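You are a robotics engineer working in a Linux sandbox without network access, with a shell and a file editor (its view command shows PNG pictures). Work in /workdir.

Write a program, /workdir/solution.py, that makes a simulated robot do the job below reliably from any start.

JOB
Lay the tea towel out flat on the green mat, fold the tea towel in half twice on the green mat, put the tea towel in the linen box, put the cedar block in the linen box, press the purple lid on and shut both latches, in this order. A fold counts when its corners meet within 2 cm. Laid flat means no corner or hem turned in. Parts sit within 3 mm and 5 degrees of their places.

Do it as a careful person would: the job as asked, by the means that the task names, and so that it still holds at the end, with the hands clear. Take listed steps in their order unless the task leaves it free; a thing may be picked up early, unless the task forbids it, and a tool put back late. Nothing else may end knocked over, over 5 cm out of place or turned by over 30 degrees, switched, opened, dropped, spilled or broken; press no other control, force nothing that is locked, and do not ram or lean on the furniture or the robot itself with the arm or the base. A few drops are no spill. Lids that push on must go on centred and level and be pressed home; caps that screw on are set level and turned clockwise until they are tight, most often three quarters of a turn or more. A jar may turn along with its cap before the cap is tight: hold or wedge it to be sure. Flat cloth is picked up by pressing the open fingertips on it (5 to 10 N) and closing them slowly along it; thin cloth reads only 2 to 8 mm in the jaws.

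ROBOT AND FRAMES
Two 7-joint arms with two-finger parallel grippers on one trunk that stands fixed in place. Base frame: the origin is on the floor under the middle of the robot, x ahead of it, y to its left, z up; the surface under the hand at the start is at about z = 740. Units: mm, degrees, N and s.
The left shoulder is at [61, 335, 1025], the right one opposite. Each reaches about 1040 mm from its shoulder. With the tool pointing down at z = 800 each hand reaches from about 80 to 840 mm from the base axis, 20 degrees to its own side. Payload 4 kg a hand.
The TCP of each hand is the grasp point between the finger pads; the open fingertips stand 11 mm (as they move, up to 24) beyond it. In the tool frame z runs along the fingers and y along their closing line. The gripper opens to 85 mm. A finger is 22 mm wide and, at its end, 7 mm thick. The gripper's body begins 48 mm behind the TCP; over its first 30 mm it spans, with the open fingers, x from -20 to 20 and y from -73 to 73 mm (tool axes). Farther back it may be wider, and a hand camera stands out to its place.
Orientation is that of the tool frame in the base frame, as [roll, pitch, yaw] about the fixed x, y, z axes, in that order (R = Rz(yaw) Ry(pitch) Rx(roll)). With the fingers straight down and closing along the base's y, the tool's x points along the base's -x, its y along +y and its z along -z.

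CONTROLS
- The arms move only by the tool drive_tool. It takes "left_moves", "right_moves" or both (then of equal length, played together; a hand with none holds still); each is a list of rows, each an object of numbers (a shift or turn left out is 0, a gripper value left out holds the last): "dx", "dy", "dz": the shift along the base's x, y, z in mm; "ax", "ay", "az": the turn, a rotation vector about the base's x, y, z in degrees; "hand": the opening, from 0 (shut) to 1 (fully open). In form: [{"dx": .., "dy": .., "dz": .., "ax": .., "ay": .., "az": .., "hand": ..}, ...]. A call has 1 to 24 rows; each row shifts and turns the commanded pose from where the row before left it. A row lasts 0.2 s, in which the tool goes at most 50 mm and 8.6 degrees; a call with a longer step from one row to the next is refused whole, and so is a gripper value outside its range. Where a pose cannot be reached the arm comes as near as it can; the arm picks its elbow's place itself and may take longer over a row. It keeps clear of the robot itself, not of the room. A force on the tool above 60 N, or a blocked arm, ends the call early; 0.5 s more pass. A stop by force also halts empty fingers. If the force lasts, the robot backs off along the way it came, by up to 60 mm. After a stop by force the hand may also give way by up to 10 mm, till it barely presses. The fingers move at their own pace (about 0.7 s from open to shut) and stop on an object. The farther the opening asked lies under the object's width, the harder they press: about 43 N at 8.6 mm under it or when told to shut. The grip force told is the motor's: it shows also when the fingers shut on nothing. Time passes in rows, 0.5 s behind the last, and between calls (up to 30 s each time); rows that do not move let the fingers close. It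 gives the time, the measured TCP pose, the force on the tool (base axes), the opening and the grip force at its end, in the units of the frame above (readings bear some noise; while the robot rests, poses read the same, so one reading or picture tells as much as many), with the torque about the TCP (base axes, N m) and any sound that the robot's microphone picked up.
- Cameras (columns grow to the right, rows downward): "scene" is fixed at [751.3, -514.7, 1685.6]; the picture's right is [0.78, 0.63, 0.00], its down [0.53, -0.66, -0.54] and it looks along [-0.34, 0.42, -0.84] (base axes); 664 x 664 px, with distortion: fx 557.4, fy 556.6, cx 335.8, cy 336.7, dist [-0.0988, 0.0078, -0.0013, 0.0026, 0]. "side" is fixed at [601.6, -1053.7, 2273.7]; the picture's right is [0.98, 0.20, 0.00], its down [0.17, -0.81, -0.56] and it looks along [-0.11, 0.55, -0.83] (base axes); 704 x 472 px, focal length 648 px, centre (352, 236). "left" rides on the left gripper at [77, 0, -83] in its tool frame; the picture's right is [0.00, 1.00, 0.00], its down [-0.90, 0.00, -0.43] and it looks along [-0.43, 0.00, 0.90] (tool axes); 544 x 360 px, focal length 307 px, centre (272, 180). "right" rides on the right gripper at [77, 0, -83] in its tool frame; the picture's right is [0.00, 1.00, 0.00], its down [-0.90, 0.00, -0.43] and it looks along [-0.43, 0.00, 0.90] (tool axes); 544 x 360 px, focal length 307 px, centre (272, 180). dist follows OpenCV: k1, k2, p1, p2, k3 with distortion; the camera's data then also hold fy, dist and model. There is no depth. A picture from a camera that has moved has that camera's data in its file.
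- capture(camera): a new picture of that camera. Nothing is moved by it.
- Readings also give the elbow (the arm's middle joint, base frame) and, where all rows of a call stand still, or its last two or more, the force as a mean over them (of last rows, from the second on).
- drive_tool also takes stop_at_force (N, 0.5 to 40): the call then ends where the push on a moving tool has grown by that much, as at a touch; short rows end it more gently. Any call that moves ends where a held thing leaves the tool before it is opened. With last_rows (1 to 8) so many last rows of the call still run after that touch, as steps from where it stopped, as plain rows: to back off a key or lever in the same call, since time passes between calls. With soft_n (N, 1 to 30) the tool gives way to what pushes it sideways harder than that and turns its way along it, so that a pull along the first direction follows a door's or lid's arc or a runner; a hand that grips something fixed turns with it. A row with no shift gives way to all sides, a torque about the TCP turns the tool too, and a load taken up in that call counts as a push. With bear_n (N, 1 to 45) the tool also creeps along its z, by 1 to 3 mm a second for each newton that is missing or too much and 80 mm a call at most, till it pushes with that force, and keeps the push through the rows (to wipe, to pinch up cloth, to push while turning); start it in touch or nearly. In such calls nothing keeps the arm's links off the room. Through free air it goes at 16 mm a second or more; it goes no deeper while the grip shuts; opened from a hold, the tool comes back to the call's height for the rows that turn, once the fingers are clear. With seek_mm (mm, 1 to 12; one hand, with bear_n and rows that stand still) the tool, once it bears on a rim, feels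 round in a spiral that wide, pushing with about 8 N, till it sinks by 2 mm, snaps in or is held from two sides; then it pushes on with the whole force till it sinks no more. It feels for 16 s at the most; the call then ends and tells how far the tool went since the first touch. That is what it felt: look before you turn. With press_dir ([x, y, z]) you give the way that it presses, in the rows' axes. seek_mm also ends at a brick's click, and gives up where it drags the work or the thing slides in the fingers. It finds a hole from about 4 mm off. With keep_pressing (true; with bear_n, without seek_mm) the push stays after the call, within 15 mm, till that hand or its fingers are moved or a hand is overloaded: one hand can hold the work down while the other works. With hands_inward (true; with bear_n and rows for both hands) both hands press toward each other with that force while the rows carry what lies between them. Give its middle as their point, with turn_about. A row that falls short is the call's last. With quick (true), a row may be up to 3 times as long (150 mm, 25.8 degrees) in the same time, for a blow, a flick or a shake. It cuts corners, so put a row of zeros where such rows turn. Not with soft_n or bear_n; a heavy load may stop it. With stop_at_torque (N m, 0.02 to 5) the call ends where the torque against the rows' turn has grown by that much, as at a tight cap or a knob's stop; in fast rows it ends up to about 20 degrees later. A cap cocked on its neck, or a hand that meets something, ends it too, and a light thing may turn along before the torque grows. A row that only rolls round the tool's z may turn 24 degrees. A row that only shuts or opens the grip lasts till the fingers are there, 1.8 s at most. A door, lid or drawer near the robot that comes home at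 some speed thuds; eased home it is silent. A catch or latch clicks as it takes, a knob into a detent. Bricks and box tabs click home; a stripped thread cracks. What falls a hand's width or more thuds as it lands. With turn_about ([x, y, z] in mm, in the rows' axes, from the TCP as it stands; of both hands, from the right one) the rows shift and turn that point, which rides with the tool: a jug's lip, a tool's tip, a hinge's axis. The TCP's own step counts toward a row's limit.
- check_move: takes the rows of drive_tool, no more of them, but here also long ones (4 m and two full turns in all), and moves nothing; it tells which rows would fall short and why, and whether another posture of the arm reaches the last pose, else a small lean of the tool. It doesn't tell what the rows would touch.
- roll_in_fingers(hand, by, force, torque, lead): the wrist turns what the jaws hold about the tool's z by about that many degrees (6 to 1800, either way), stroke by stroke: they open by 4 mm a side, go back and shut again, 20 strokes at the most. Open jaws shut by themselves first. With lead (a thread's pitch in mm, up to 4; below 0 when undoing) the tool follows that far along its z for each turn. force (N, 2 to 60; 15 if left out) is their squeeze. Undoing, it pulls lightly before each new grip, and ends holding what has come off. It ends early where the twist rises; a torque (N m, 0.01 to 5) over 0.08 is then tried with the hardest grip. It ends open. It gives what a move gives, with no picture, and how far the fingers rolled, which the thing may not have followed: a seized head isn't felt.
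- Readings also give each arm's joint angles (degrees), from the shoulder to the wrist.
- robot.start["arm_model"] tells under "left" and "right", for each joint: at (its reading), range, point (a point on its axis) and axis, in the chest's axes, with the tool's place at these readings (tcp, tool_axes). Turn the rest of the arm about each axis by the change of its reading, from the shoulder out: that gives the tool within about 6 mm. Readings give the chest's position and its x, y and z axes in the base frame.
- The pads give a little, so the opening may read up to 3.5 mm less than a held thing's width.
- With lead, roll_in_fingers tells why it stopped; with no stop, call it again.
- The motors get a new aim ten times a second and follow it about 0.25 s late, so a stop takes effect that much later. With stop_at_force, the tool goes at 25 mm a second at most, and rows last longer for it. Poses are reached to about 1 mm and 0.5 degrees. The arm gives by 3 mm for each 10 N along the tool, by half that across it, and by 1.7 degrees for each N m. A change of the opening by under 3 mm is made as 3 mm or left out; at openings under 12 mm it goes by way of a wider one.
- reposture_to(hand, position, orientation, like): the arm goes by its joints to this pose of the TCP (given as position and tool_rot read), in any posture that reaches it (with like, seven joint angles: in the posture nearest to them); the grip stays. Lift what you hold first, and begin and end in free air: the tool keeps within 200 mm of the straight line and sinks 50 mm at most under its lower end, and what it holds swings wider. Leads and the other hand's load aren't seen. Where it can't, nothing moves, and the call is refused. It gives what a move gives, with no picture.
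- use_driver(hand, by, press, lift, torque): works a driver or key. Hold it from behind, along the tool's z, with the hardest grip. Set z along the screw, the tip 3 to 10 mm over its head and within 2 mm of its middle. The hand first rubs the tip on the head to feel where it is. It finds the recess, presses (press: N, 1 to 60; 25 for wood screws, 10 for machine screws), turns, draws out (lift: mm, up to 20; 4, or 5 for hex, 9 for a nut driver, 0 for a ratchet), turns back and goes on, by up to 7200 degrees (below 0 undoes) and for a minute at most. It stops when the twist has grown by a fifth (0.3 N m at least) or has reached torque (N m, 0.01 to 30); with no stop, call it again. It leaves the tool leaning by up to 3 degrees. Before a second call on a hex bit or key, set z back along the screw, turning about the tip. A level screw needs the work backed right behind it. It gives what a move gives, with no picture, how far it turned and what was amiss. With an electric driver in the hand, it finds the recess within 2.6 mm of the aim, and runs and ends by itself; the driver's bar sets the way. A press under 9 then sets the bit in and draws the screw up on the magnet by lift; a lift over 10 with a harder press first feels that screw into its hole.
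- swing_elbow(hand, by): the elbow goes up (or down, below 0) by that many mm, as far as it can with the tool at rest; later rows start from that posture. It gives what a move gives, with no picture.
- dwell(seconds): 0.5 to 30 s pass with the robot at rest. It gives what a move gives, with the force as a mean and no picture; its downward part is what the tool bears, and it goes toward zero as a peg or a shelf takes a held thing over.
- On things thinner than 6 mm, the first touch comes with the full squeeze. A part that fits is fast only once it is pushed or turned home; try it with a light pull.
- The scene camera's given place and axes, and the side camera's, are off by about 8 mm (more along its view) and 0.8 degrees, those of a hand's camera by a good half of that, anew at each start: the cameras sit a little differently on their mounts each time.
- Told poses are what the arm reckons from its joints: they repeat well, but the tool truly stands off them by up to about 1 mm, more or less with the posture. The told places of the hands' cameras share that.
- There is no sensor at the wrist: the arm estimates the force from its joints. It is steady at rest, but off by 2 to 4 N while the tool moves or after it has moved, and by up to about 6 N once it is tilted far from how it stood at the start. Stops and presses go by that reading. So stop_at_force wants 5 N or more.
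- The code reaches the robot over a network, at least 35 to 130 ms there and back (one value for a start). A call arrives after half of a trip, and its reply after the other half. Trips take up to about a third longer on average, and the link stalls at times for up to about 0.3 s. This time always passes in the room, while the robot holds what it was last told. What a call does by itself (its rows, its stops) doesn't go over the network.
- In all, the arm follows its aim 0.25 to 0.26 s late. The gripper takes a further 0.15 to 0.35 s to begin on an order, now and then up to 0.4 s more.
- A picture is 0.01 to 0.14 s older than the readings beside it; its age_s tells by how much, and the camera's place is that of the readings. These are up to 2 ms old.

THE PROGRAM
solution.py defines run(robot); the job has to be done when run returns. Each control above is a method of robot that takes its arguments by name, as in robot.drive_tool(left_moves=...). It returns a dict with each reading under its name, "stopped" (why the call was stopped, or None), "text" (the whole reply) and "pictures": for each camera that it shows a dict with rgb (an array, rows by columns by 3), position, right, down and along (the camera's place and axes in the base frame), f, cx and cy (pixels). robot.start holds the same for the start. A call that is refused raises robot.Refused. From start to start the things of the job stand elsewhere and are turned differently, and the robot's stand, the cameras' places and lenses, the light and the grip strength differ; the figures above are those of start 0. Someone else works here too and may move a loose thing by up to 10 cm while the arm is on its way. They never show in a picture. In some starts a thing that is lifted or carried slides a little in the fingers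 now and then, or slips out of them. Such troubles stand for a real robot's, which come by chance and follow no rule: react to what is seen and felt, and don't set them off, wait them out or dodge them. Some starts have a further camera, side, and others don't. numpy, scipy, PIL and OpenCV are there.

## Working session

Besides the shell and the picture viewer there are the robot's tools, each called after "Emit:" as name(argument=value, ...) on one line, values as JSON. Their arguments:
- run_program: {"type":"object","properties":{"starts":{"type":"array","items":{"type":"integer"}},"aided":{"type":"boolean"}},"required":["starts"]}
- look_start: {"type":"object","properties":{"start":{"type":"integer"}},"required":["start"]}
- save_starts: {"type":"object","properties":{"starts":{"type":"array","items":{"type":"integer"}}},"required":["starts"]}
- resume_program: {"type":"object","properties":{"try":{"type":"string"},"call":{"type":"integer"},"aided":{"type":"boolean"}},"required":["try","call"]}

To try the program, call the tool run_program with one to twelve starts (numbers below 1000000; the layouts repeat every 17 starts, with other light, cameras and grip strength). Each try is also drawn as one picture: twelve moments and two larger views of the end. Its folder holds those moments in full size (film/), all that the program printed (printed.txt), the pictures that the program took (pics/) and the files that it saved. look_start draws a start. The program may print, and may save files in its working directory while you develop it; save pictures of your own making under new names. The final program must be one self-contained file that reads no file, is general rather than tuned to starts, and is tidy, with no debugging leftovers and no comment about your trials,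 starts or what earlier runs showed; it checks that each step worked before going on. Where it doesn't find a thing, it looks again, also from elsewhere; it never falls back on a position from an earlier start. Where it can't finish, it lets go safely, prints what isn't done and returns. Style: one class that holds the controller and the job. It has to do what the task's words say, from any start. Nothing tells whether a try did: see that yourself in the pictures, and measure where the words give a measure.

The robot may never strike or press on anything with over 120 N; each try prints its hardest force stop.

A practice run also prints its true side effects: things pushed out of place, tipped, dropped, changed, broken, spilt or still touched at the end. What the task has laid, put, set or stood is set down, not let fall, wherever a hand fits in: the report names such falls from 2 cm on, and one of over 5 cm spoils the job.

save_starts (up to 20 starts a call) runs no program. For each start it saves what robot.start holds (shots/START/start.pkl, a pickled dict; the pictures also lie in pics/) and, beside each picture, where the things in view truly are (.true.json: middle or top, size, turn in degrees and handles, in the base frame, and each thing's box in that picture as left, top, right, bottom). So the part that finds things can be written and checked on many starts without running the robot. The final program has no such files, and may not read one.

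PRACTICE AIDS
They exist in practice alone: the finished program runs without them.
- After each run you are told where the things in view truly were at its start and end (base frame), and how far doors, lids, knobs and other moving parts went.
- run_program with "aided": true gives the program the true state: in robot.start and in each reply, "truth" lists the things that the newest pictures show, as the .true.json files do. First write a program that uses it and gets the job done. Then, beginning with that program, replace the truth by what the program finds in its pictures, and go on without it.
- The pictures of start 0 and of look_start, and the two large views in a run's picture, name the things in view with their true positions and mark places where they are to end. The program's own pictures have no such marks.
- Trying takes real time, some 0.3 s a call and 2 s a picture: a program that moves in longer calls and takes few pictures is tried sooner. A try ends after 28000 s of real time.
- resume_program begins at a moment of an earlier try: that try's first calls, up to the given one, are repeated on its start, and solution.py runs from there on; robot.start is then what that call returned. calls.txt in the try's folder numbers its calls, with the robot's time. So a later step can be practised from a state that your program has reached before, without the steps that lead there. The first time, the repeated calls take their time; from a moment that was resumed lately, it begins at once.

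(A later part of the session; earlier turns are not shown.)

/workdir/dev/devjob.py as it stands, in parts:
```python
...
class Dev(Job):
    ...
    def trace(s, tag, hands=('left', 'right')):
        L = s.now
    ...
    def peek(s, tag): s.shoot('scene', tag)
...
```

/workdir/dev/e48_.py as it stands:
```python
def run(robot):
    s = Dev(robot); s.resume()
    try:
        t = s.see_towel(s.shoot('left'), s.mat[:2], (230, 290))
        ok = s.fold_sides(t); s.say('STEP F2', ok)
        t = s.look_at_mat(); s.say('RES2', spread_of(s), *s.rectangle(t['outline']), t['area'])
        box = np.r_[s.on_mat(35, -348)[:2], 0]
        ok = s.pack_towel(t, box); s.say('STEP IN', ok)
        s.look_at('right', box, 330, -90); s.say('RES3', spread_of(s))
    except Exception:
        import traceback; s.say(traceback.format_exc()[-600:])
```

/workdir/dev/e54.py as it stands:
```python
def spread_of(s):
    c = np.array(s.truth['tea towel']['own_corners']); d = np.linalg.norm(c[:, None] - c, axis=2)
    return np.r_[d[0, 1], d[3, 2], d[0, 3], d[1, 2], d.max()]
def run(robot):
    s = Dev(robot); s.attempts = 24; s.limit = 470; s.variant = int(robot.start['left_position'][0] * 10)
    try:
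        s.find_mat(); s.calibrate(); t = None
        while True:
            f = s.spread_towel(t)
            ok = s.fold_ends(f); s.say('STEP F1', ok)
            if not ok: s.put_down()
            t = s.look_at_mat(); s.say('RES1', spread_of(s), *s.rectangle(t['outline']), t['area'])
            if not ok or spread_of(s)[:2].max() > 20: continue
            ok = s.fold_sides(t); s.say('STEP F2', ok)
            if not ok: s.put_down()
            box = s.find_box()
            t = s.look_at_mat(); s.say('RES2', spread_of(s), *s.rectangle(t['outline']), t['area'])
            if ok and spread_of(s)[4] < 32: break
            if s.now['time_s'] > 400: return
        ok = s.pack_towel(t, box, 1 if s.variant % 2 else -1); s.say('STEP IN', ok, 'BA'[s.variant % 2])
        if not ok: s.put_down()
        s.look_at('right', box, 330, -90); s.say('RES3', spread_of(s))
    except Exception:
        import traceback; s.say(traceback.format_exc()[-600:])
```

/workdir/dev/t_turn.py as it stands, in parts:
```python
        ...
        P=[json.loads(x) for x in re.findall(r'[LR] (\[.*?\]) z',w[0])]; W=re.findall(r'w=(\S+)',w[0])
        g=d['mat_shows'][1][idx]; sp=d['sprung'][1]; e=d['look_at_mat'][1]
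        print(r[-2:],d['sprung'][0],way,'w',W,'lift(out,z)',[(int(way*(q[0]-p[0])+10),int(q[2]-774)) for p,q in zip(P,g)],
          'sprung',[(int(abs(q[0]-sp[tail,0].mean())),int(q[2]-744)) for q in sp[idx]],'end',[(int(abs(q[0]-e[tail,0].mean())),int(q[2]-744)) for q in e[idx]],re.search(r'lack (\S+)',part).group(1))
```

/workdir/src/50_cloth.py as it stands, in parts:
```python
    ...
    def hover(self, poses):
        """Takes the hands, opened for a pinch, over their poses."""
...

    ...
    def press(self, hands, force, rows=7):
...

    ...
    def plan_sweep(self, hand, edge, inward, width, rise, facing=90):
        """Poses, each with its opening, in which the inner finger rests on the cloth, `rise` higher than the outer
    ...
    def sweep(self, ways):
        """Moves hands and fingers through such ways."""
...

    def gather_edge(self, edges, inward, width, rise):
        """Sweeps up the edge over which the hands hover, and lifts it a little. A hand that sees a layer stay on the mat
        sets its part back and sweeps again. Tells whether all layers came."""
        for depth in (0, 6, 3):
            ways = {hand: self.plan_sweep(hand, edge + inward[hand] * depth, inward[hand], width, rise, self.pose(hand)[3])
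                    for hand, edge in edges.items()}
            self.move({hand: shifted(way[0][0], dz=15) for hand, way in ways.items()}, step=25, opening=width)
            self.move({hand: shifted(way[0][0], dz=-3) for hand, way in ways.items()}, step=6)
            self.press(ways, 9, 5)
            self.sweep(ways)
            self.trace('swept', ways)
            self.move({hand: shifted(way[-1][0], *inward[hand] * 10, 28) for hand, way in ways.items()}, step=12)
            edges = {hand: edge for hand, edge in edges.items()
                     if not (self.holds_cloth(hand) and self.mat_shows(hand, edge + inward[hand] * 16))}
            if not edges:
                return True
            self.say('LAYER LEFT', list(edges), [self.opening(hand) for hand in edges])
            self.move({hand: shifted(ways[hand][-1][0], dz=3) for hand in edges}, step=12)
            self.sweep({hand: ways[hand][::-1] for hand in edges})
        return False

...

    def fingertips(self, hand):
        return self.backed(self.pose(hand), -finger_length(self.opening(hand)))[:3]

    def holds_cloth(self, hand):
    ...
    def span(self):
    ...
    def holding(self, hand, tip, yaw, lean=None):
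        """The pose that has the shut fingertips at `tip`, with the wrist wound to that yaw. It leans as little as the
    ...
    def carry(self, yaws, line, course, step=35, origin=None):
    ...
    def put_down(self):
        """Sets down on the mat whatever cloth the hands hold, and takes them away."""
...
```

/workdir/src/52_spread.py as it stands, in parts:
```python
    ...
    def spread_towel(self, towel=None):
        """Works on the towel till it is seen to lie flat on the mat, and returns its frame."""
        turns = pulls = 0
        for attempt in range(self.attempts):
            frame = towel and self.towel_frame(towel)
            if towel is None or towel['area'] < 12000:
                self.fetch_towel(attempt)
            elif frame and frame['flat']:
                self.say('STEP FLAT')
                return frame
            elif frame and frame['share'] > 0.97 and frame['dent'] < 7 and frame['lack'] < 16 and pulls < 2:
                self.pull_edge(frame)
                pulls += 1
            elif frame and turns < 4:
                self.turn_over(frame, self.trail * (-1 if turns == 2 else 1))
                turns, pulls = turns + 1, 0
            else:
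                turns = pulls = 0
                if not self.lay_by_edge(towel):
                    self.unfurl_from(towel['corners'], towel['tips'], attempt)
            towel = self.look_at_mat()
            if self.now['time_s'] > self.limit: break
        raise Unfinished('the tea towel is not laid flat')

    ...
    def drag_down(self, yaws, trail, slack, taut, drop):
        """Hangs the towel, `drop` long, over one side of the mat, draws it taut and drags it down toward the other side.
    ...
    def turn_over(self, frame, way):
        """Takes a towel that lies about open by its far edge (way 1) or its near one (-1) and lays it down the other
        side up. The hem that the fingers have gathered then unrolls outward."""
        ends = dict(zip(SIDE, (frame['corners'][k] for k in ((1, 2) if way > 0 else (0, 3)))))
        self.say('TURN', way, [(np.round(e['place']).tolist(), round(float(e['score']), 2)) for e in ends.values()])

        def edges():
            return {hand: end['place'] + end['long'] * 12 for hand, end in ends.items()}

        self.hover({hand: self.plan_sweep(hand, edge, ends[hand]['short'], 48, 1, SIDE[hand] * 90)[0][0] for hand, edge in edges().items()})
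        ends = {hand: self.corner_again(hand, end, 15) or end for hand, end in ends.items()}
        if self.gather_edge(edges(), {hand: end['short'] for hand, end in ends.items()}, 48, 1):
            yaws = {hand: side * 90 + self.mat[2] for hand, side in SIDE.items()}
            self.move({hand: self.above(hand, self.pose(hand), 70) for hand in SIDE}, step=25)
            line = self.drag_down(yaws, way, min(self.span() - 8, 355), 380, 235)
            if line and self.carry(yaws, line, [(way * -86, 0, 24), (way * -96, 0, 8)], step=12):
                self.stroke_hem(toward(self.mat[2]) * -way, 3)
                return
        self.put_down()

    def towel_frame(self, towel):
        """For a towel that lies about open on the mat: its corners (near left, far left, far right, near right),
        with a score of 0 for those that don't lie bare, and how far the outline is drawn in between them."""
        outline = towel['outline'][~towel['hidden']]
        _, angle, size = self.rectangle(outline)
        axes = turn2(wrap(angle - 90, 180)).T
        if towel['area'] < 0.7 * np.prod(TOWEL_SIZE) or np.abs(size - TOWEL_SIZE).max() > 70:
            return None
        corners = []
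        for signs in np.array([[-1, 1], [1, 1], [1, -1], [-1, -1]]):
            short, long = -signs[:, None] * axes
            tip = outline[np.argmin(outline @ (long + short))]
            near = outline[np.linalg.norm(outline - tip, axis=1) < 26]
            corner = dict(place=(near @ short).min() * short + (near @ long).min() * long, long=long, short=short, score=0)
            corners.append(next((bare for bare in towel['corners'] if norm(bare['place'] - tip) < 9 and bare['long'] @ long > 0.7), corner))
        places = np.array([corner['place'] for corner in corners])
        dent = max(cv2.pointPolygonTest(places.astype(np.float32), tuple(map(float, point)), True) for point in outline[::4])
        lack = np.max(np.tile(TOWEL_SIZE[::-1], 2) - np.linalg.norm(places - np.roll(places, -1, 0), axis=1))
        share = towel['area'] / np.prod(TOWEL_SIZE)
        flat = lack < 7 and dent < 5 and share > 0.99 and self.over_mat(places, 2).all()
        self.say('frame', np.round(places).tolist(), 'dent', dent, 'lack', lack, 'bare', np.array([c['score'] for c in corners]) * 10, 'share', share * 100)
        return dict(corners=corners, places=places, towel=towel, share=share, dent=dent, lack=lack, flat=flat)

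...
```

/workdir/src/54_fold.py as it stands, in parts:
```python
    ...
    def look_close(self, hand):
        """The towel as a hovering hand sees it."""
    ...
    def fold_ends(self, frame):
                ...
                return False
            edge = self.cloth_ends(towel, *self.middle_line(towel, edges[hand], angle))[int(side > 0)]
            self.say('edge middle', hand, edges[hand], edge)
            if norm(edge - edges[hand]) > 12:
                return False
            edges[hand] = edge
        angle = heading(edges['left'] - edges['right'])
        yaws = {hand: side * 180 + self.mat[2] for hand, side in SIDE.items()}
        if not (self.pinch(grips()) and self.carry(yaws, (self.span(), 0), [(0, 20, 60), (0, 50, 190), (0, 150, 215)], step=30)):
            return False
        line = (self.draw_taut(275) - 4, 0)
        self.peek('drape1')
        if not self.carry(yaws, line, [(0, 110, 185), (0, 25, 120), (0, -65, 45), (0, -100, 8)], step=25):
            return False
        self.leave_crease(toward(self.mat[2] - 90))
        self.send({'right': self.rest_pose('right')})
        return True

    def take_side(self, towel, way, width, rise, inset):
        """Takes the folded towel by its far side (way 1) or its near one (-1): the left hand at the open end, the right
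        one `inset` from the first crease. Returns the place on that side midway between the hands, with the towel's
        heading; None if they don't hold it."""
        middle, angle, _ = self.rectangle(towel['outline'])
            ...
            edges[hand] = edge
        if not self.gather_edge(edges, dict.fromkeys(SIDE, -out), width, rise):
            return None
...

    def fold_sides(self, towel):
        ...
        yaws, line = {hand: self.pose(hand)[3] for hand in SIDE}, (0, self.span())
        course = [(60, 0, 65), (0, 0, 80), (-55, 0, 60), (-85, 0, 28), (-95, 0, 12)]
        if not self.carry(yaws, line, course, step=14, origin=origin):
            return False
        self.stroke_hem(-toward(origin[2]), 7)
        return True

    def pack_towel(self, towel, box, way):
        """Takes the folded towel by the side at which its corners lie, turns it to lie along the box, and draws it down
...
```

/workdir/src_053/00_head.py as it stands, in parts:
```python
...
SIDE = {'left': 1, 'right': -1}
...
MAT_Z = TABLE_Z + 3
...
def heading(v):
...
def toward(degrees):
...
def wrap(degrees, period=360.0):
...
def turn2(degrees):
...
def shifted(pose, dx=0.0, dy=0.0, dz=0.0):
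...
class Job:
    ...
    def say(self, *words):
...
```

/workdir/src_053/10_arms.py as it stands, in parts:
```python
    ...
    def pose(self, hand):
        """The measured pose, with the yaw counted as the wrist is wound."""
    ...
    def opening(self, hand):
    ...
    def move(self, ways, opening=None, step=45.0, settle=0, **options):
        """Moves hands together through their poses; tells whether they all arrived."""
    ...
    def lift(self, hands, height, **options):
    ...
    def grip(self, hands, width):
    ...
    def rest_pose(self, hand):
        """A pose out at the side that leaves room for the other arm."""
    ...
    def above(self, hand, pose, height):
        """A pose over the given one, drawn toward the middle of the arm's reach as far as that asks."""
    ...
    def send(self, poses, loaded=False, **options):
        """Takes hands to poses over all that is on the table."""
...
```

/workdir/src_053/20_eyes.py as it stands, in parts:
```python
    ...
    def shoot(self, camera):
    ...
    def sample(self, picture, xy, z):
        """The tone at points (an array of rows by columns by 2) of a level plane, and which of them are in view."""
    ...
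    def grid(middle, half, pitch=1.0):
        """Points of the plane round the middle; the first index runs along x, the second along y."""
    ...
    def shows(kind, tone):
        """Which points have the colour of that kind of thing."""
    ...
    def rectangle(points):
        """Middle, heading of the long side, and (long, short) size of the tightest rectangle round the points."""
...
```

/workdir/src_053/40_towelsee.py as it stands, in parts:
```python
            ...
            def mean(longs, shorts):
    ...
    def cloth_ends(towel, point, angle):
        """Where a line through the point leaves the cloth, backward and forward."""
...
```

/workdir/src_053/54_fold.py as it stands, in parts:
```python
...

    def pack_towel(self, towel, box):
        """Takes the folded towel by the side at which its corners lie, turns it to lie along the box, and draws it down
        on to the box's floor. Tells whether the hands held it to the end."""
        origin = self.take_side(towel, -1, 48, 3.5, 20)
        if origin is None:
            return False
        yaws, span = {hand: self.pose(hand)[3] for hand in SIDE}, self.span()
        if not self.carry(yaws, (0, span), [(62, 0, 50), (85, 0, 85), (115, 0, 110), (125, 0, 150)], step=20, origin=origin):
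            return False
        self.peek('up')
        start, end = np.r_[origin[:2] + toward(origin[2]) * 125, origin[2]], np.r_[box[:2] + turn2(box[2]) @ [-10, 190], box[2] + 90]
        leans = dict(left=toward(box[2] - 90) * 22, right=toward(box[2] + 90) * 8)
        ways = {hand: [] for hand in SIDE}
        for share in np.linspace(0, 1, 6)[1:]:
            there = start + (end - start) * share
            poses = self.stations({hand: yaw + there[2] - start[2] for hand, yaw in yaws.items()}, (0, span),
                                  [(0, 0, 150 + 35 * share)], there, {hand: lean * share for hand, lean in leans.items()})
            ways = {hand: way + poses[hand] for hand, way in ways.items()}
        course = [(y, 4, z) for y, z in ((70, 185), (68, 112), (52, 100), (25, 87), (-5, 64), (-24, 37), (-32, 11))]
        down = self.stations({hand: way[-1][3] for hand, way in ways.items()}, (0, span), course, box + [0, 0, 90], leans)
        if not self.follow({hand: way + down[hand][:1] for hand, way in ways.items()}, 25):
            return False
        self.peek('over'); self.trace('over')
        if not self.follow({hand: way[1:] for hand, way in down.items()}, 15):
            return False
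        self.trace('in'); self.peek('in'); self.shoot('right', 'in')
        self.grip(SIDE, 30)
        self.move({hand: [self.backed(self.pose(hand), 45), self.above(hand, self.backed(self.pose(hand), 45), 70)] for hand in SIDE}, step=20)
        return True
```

View /workdir/v/a.png

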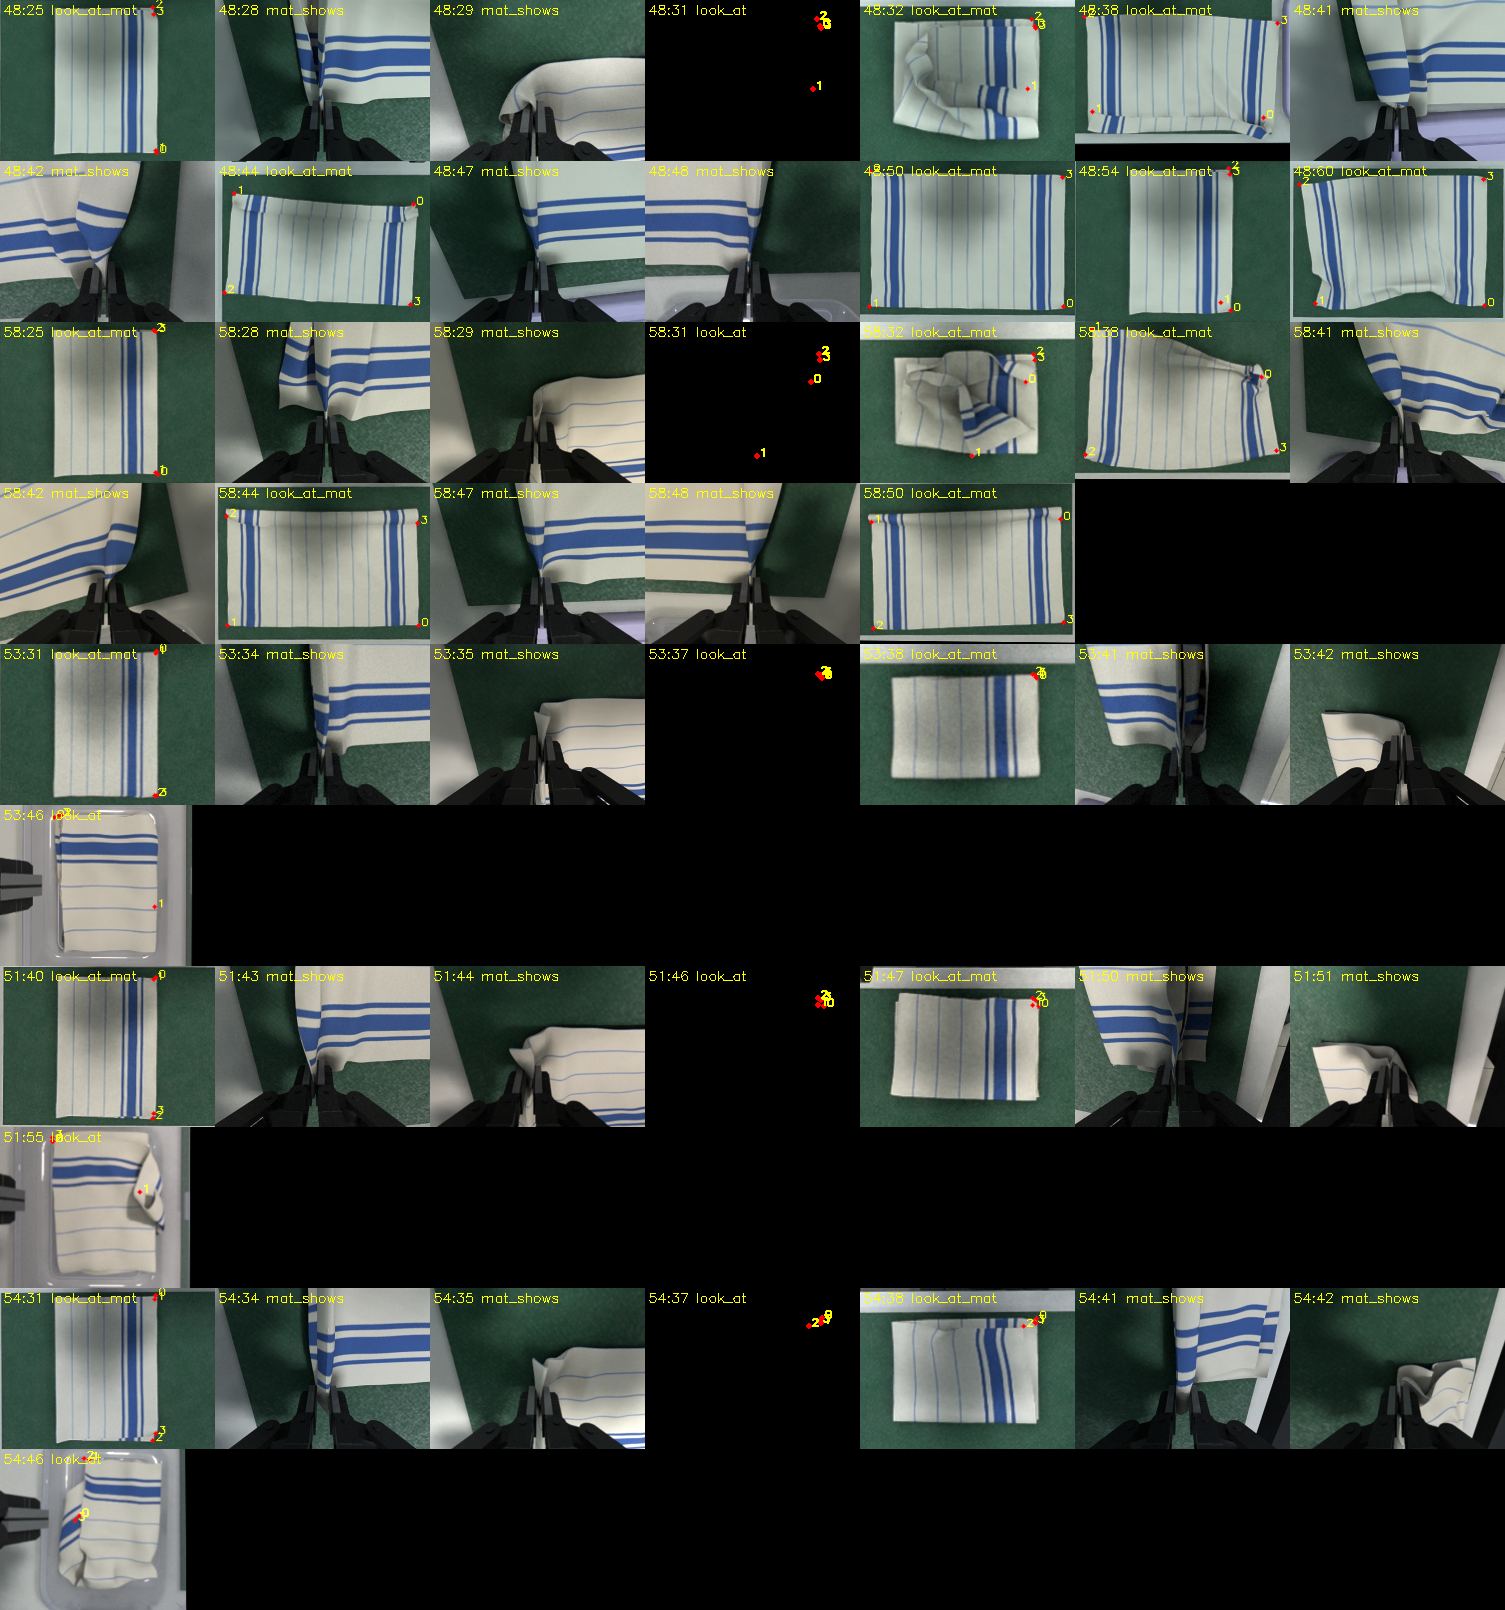

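```bash
cd /workdir && for s in 46 47 48 51 54 55 57 58; do echo "== $s"; grep -B3 -A14 "STEP FLAT" runs/054_start$s/log.txt | grep -E "cap .*(look_at_mat|drape1)" | cut -d' ' -f1,6,7,9 ; done; grep -A12 "378s.*TURN" runs/054_start46/log.txt | tail -0; sed -n '/378s/,$p' runs/054_start46/log.txt | grep look_at_mat | cut -d' ' -f1,7,9; grep -n "" runs/054_start57/calls.txt | sed -n '88,100p' | cut -c1-150; grep -E "sprung|TURN" runs/054_start57/log.txt | cut -c1-60
```

```text
== 46
[176s look_at_mat [[516,233,749],[529,-159,744],[258,-167,755],[248,222,761]] 761.0
[209s drape1 [[523,196,779],[524,174,777],[260,156,778],[275,207,780]] 973.0
[223s look_at_mat [[526,110,749],[524,110,745],[248,107,744],[261,108,765]] 765.0
== 47
[310s look_at_mat [[263,184,745],[252,-204,760],[518,-221,749],[539,172,744]] 760.0
[335s drape1 [[251,138,776],[270,107,781],[526,118,775],[526,130,777]] 974.0
[349s look_at_mat [[251,62,749],[269,45,744],[529,60,746],[528,61,748]] 754.0
== 48
[177s look_at_mat [[637,179,744],[636,-218,744],[360,-219,745],[366,169,757]] 757.0
[204s drape1 [[629,142,776],[624,131,777],[351,119,777],[369,149,780]] 974.0
[219s look_at_mat [[628,62,745],[624,60,744],[348,54,750],[360,57,762]] 762.0
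[454s look_at_mat [[632,177,747],[632,-219,744],[355,-218,747],[367,175,757]] 757.0
[478s drape1 [[625,146,777],[622,109,778],[354,116,775],[371,147,777]] 974.0
[493s look_at_mat [[626,62,744],[610,42,744],[349,58,749],[361,60,760]] 760.0
== 51
[400s look_at_mat [[247,179,744],[245,-209,744],[521,-218,751],[518,179,756]] 756.0
[430s drape1 [[259,130,779],[268,137,778],[524,109,776],[517,143,775]] 974.0
[445s look_at_mat [[254,64,744],[258,60,744],[535,58,744],[525,60,755]] 760.0
== 54
[240s look_at_mat [[263,175,756],[261,-217,747],[533,-225,744],[534,169,744]] 756.0
[274s drape1 [[246,145,775],[249,121,776],[513,131,775],[502,125,777]] 973.0
[288s look_at_mat [[240,62,752],[248,60,745],[522,55,748],[508,61,745]] 758.0
== 55
[241s look_at_mat [[537,228,744],[536,-164,744],[260,-169,746],[263,226,753]] 753.0
[290s drape1 [[521,177,776],[509,187,778],[259,162,776],[262,193,777]] 974.0
[304s look_at_mat [[529,112,744],[525,108,744],[250,107,744],[256,110,755]] 755.0
== 57
[235s look_at_mat [[264,180,750],[254,-214,754],[527,-227,746],[538,166,744]] 754.0
[269s drape1 [[256,150,776],[264,118,776],[527,131,775],[514,128,777]] 974.0
[282s look_at_mat [[250,63,750],[255,61,744],[531,58,744],[522,60,745]] 754.0
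== 58
[189s look_at_mat [[535,185,744],[534,-212,744],[262,-214,754],[262,178,754]] 754.0
[213s drape1 [[527,131,775],[522,122,775],[258,113,777],[261,144,777]] 973.0
[227s look_at_mat [[528,63,745],[524,60,744],[251,57,744],[254,60,754]] 755.0
[378s [[246,224,744],[259,-173,746],[530,-165,748],[502,211,744]] 753.0
[421s [[517,227,749],[533,-160,754],[260,-179,744],[255,208,753]] 754.0
[436s [[517,228,749],[537,-162,754],[266,-178,744],[256,205,753]] 754.0
[452s [[517,226,749],[521,-168,754],[248,-176,744],[255,205,754]] 754.0
[503s [[251,224,749],[241,-156,746],[515,-183,749],[526,210,744]] 753.0
88:88 181.7 s drive_tool
89:89 183.1 s drive_tool
90:90 183.2 s capture
91:91 185.5 s drive_tool
92:92 189.5 s drive_tool
93:93 191.2 s drive_tool
94:94 194.9 s drive_tool
95:95 195.1 s capture
96:96 199.9 s drive_tool
97:97 200.1 s capture
98:98 200.3 s capture
99:99 201.8 s drive_tool
100:100 203.2 s drive_tool
[143s 579r] TURN 1.0 [([533.0, 160.0], 0.0), ([535.0, -230.0
[183s 691r] cap 20 scene sprung [[541,177,744],[533,-216,744
[195s 710r] TURN 1.0 [([540.0, 176.0], 0.31), ([533.0, -218.
[223s 814r] cap 26 scene sprung [[264,180,750],[258,-214,756
[305s 1070r] cap 36 scene sprung [[251,62,747],[255,61,744],
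```

```bash
cd /workdir
python3 - <<'E'
def sub(f,a,b,new):
    s=open(f).read(); i=s.index(a); j=s.index(b,i) if b else len(s)
    open(f,'w').write(s[:i]+new+s[j:])
def rep(f,a,b):
    s=open(f).read(); assert a in s,a; open(f,'w').write(s.replace(a,b))
f='src/50_cloth.py'
sub(f,'    def gather_edge(','    def fingertips(','''    def gather_edge(self, edges, inward, width, rise, slip=0):
        """Sweeps up the edge over which the hands hover, and lifts it. The inner finger first draws the top layer back by
        `slip`, so that the outer one gets at the layer beneath. A hand that sees a layer stay on the mat sets its part
        back and sweeps again. Tells whether all layers came."""
        todo = list(edges)
        for depth in (0, 6, 3):
            ways = {hand: self.plan_sweep(hand, edges[hand] + inward[hand] * depth, inward[hand], width, rise, self.pose(hand)[3])
                    for hand in todo}
            firsts = {hand: shifted(way[0][0], *inward[hand] * -slip) for hand, way in ways.items()}
            self.move({hand: shifted(first, dz=15) for hand, first in firsts.items()}, step=25, opening=width)
            self.move({hand: shifted(first, dz=-3) for hand, first in firsts.items()}, step=6)
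            self.press(ways, 9, 5)
            self.sweep({hand: [(firsts[hand], width)] + way for hand, way in ways.items()})
            self.trace('swept', ways)
            self.move({hand: [shifted(way[-1][0], *inward[hand] * on, z) for on, z in ((10, 28), (32, 58))]
                       for hand, way in ways.items()}, step=14)
            todo = [hand for hand in todo if not self.holds_cloth(hand) or rise > 1 and self.layer_left(hand, edges[hand], inward[hand])]
            if not todo:
                return True
            self.say('LAYER LEFT', todo, [self.opening(hand) for hand in todo])
            self.move({hand: [shifted(ways[hand][-1][0], *inward[hand] * on, z) for on, z in ((10, 28), (0, 3))] for hand in todo}, step=14)
            self.sweep({hand: ways[hand][::-1] for hand in todo})
        return False

    def layer_left(self, hand, edge, inward):
        """Whether cloth still lies where the lifted edge was."""
        xy = edge + self.grid((28, 0), (20, 10)) @ turn2(heading(inward)).T
        tone, seen = self.sample(self.shoot(hand), xy, MAT_Z + 5)
        self.say('covered', hand, 100 * np.mean(seen & ~self.shows('mat', tone)), 100 * seen.mean())
        return np.mean(seen & ~self.shows('mat', tone)) > 0.3

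    def stroke_hem(self, outward, height, behind):
        """Lets go of an edge that has been turned over in the sweep, so that it springs open, and strokes it flat."""
        tips = {hand: self.fingertips(hand)[:2] for hand in SIDE}
        self.grip(SIDE, 72)
        self.lift(SIDE, 45, step=20)
        self.peek('sprung')
        ways = {hand: [self.holding(hand, np.r_[tip + outward * on, MAT_Z + height + z], self.pose(hand)[3])
                       for on, z in ((-behind, 40), (-behind, 1), (20, 1), (48, 0))] for hand, tip in tips.items()}
        self.move({hand: way[0] for hand, way in ways.items()}, opening=0, settle=3)
        self.move({hand: way[1:] for hand, way in ways.items()}, step=9)
        self.move({hand: self.above(hand, self.pose(hand), 110) for hand in SIDE}, step=30)

''')
f='src/52_spread.py'
sub(f,"            yaws = {hand: side * 90 + self.mat[2] for hand, side in SIDE.items()}\n            self.move({hand: self.above","    def towel_frame(",'''            yaws = {hand: side * 90 + self.mat[2] for hand, side in SIDE.items()}
            self.variant += 1
            kind = self.variant % 3
            trail = way if kind == 2 else -way
            self.say('KIND', kind)
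            line = self.drag_down(yaws, trail, min(self.span() - 8, 355), 380, 235)
            if line and self.carry(yaws, line, [(trail * -86, 0, 24), (trail * -97, 0, (6, 20, 8)[kind])], step=12):
                outward = toward(self.mat[2]) * -trail
                if kind == 2:
                    self.stroke_hem(outward, 3, 34)
                    return
                ways = {hand: self.plan_sweep(hand, self.fingertips(hand)[:2] + outward * 53, -outward, 60, 1, yaw)[::-1] for hand, yaw in yaws.items()}
                self.move({hand: shifted(way[0][0], dz=(2, 16)[kind]) for hand, way in ways.items()}, step=12)
                self.sweep(ways)
                self.peek('sprung')
                self.lift(SIDE, 70, step=25)
                return
        self.put_down()

''')
rep(f,"            elif frame and turns < 4:\n                self.turn_over(frame, self.trail * (-1 if turns == 2 else 1))","            elif frame and turns < 6:\n                self.turn_over(frame, self.trail)")
rep(f,"frame['share'] > 0.97 and frame['dent'] < 7 and frame['lack'] < 16 and pulls < 2","frame['share'] > 0.95 and frame['dent'] < 7 and frame['lack'] < 25 and pulls < 1")
f='src/54_fold.py'
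rep(f,"[(0, 20, 60), (0, 50, 190), (0, 150, 215)]","[(0, 20, 60), (0, 50, 190), (0, 195, 210)]")
rep(f,"[(0, 110, 185), (0, 25, 120), (0, -65, 45), (0, -100, 8)]","[(0, 160, 185), (0, 95, 158), (0, 20, 112), (0, -65, 45), (0, -100, 8)]")
rep(f,"dict.fromkeys(SIDE, -out), width, rise)","dict.fromkeys(SIDE, -out), width, rise, self.slip)")
rep(f,"self.stroke_hem(-toward(origin[2]), 7)","self.stroke_hem(-toward(origin[2]), 7, 8)")
rep(f,"[(60, 0, 65), (0, 0, 80),","[(35, 0, 76), (0, 0, 80),")
sub(f,'    def pack_towel(',None,'''    def pack_towel(self, towel, box):
        """Takes the folded towel by its first crease, from which all layers hang, and draws it down on to the box's
        floor, so that the loose edges trail. Tells whether the hand held it to the end."""
        hand, width, length = 'right', 48, 176
        middle, angle, size = self.rectangle(towel['outline'])
        angle = self.mat[2] + 90 + wrap(angle - self.mat[2] - 90, 90)
        inward, edge = toward(angle), middle - toward(angle) * (size[0] / 2 - 2)
        self.send({'left': self.rest_pose('left')})
        self.hover({hand: self.plan_sweep(hand, edge, inward, width, 3.5, 180)[0][0]})
        close = self.look_close(hand)
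        if close is None:
            return False
        edge = self.cloth_ends(close, edge, angle)[0]
        if not self.gather_edge({hand: edge}, {hand: inward}, width, 3.5):
            return False
        yaw = self.pose(hand)[3]
        if not self.carry({hand: yaw}, (0, 0), [(110, 0, 110), (150, 0, 160), (170, 0, length + 100)], 25, np.r_[edge, angle]):
            return False
        self.peek('up'); self.trace('up', [hand])
        yaws = {hand: yaw + box[2] + 180 - angle}
        if not self.carry(yaws, (0, 0), [(-100, 0, length + 100)], 30, box):
            return False
        self.peek('over')
        if not self.carry(yaws, (0, 0), [(-104, 0, length + 14), (-70, 0, length - 8)], 18, box):
            return False
        self.peek('touch')
        if not self.carry(yaws, (0, 0), [(-20, 0, length - 48), (60, 0, 48), (84, 0, 14)], 18, box):
            return False
        self.trace('in', [hand]); self.peek('in')
        self.grip([hand], 30)
        self.lift([hand], 110, step=20)
        return True
''')
rep('dev/e54.py',"s.limit = 470;","s.limit = 400;")
rep('dev/e54.py',"    try:\n","    s.slip = 7 * (s.variant // 3 % 2); s.say('STEP slip', s.slip)\n    try:\n")
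rep('dev/e54.py',"c = np.array(s.truth['tea towel']['own_corners']);","c = np.array(s.truth['tea towel']['own_corners'])[:, :2];")
rep('dev/e54.py',"s.pack_towel(t, box, 1 if s.variant % 2 else -1); s.say('STEP IN', ok, 'BA'[s.variant % 2])","s.pack_towel(t, box); s.say('STEP IN', ok)")
rep('dev/e54.py',"if not ok or spread_of(s)[:2].max() > 20: continue","if not ok or spread_of(s)[:2].max() > 30: continue")
rep('dev/e54.py',"spread_of(s)[4] < 32","spread_of(s)[4] < 45")
rep('dev/e54.py',"> 400: return","> 330: return")
rep('dev/sum.sh',"TURN|","KIND|")
rep('dev/sum.sh',"s/(TURN \\S+).*/\\1/;","s/^[0-9]+ KIND /K/;")
rep('dev/t_turn.py',"g=d['mat_shows'][1][idx]; ","kind=re.search(r'KIND (\\d)',part).group(1); ")
rep('dev/t_turn.py',"'lift(out,z)',[(int(way*(q[0]-p[0])+10),int(q[2]-774)) for p,q in zip(P,g)],","'K',kind,")
E
./mk.sh e54; sed -n '/def turn_over/,/def towel_frame/p' src/52_spread.py | head -16
```

```text
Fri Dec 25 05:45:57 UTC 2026
    def turn_over(self, frame, way):
        """Takes a towel that lies about open by its far edge (way 1) or its near one (-1) and lays it down the other
        side up. The hem that the fingers have gathered then unrolls outward."""
        ends = dict(zip(SIDE, (frame['corners'][k] for k in ((1, 2) if way > 0 else (0, 3)))))
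        self.say('TURN', way, [(np.round(e['place']).tolist(), round(float(e['score']), 2)) for e in ends.values()])

        def edges():
            return {hand: end['place'] + end['long'] * 12 for hand, end in ends.items()}

        self.hover({hand: self.plan_sweep(hand, edge, ends[hand]['short'], 48, 1, SIDE[hand] * 90)[0][0] for hand, edge in edges().items()})
        ends = {hand: self.corner_again(hand, end, 15) or end for hand, end in ends.items()}
        if self.gather_edge(edges(), {hand: end['short'] for hand, end in ends.items()}, 48, 1):
            yaws = {hand: side * 90 + self.mat[2] for hand, side in SIDE.items()}
            self.variant += 1
            kind = self.variant % 3
            trail = way if kind == 2 else -way
```

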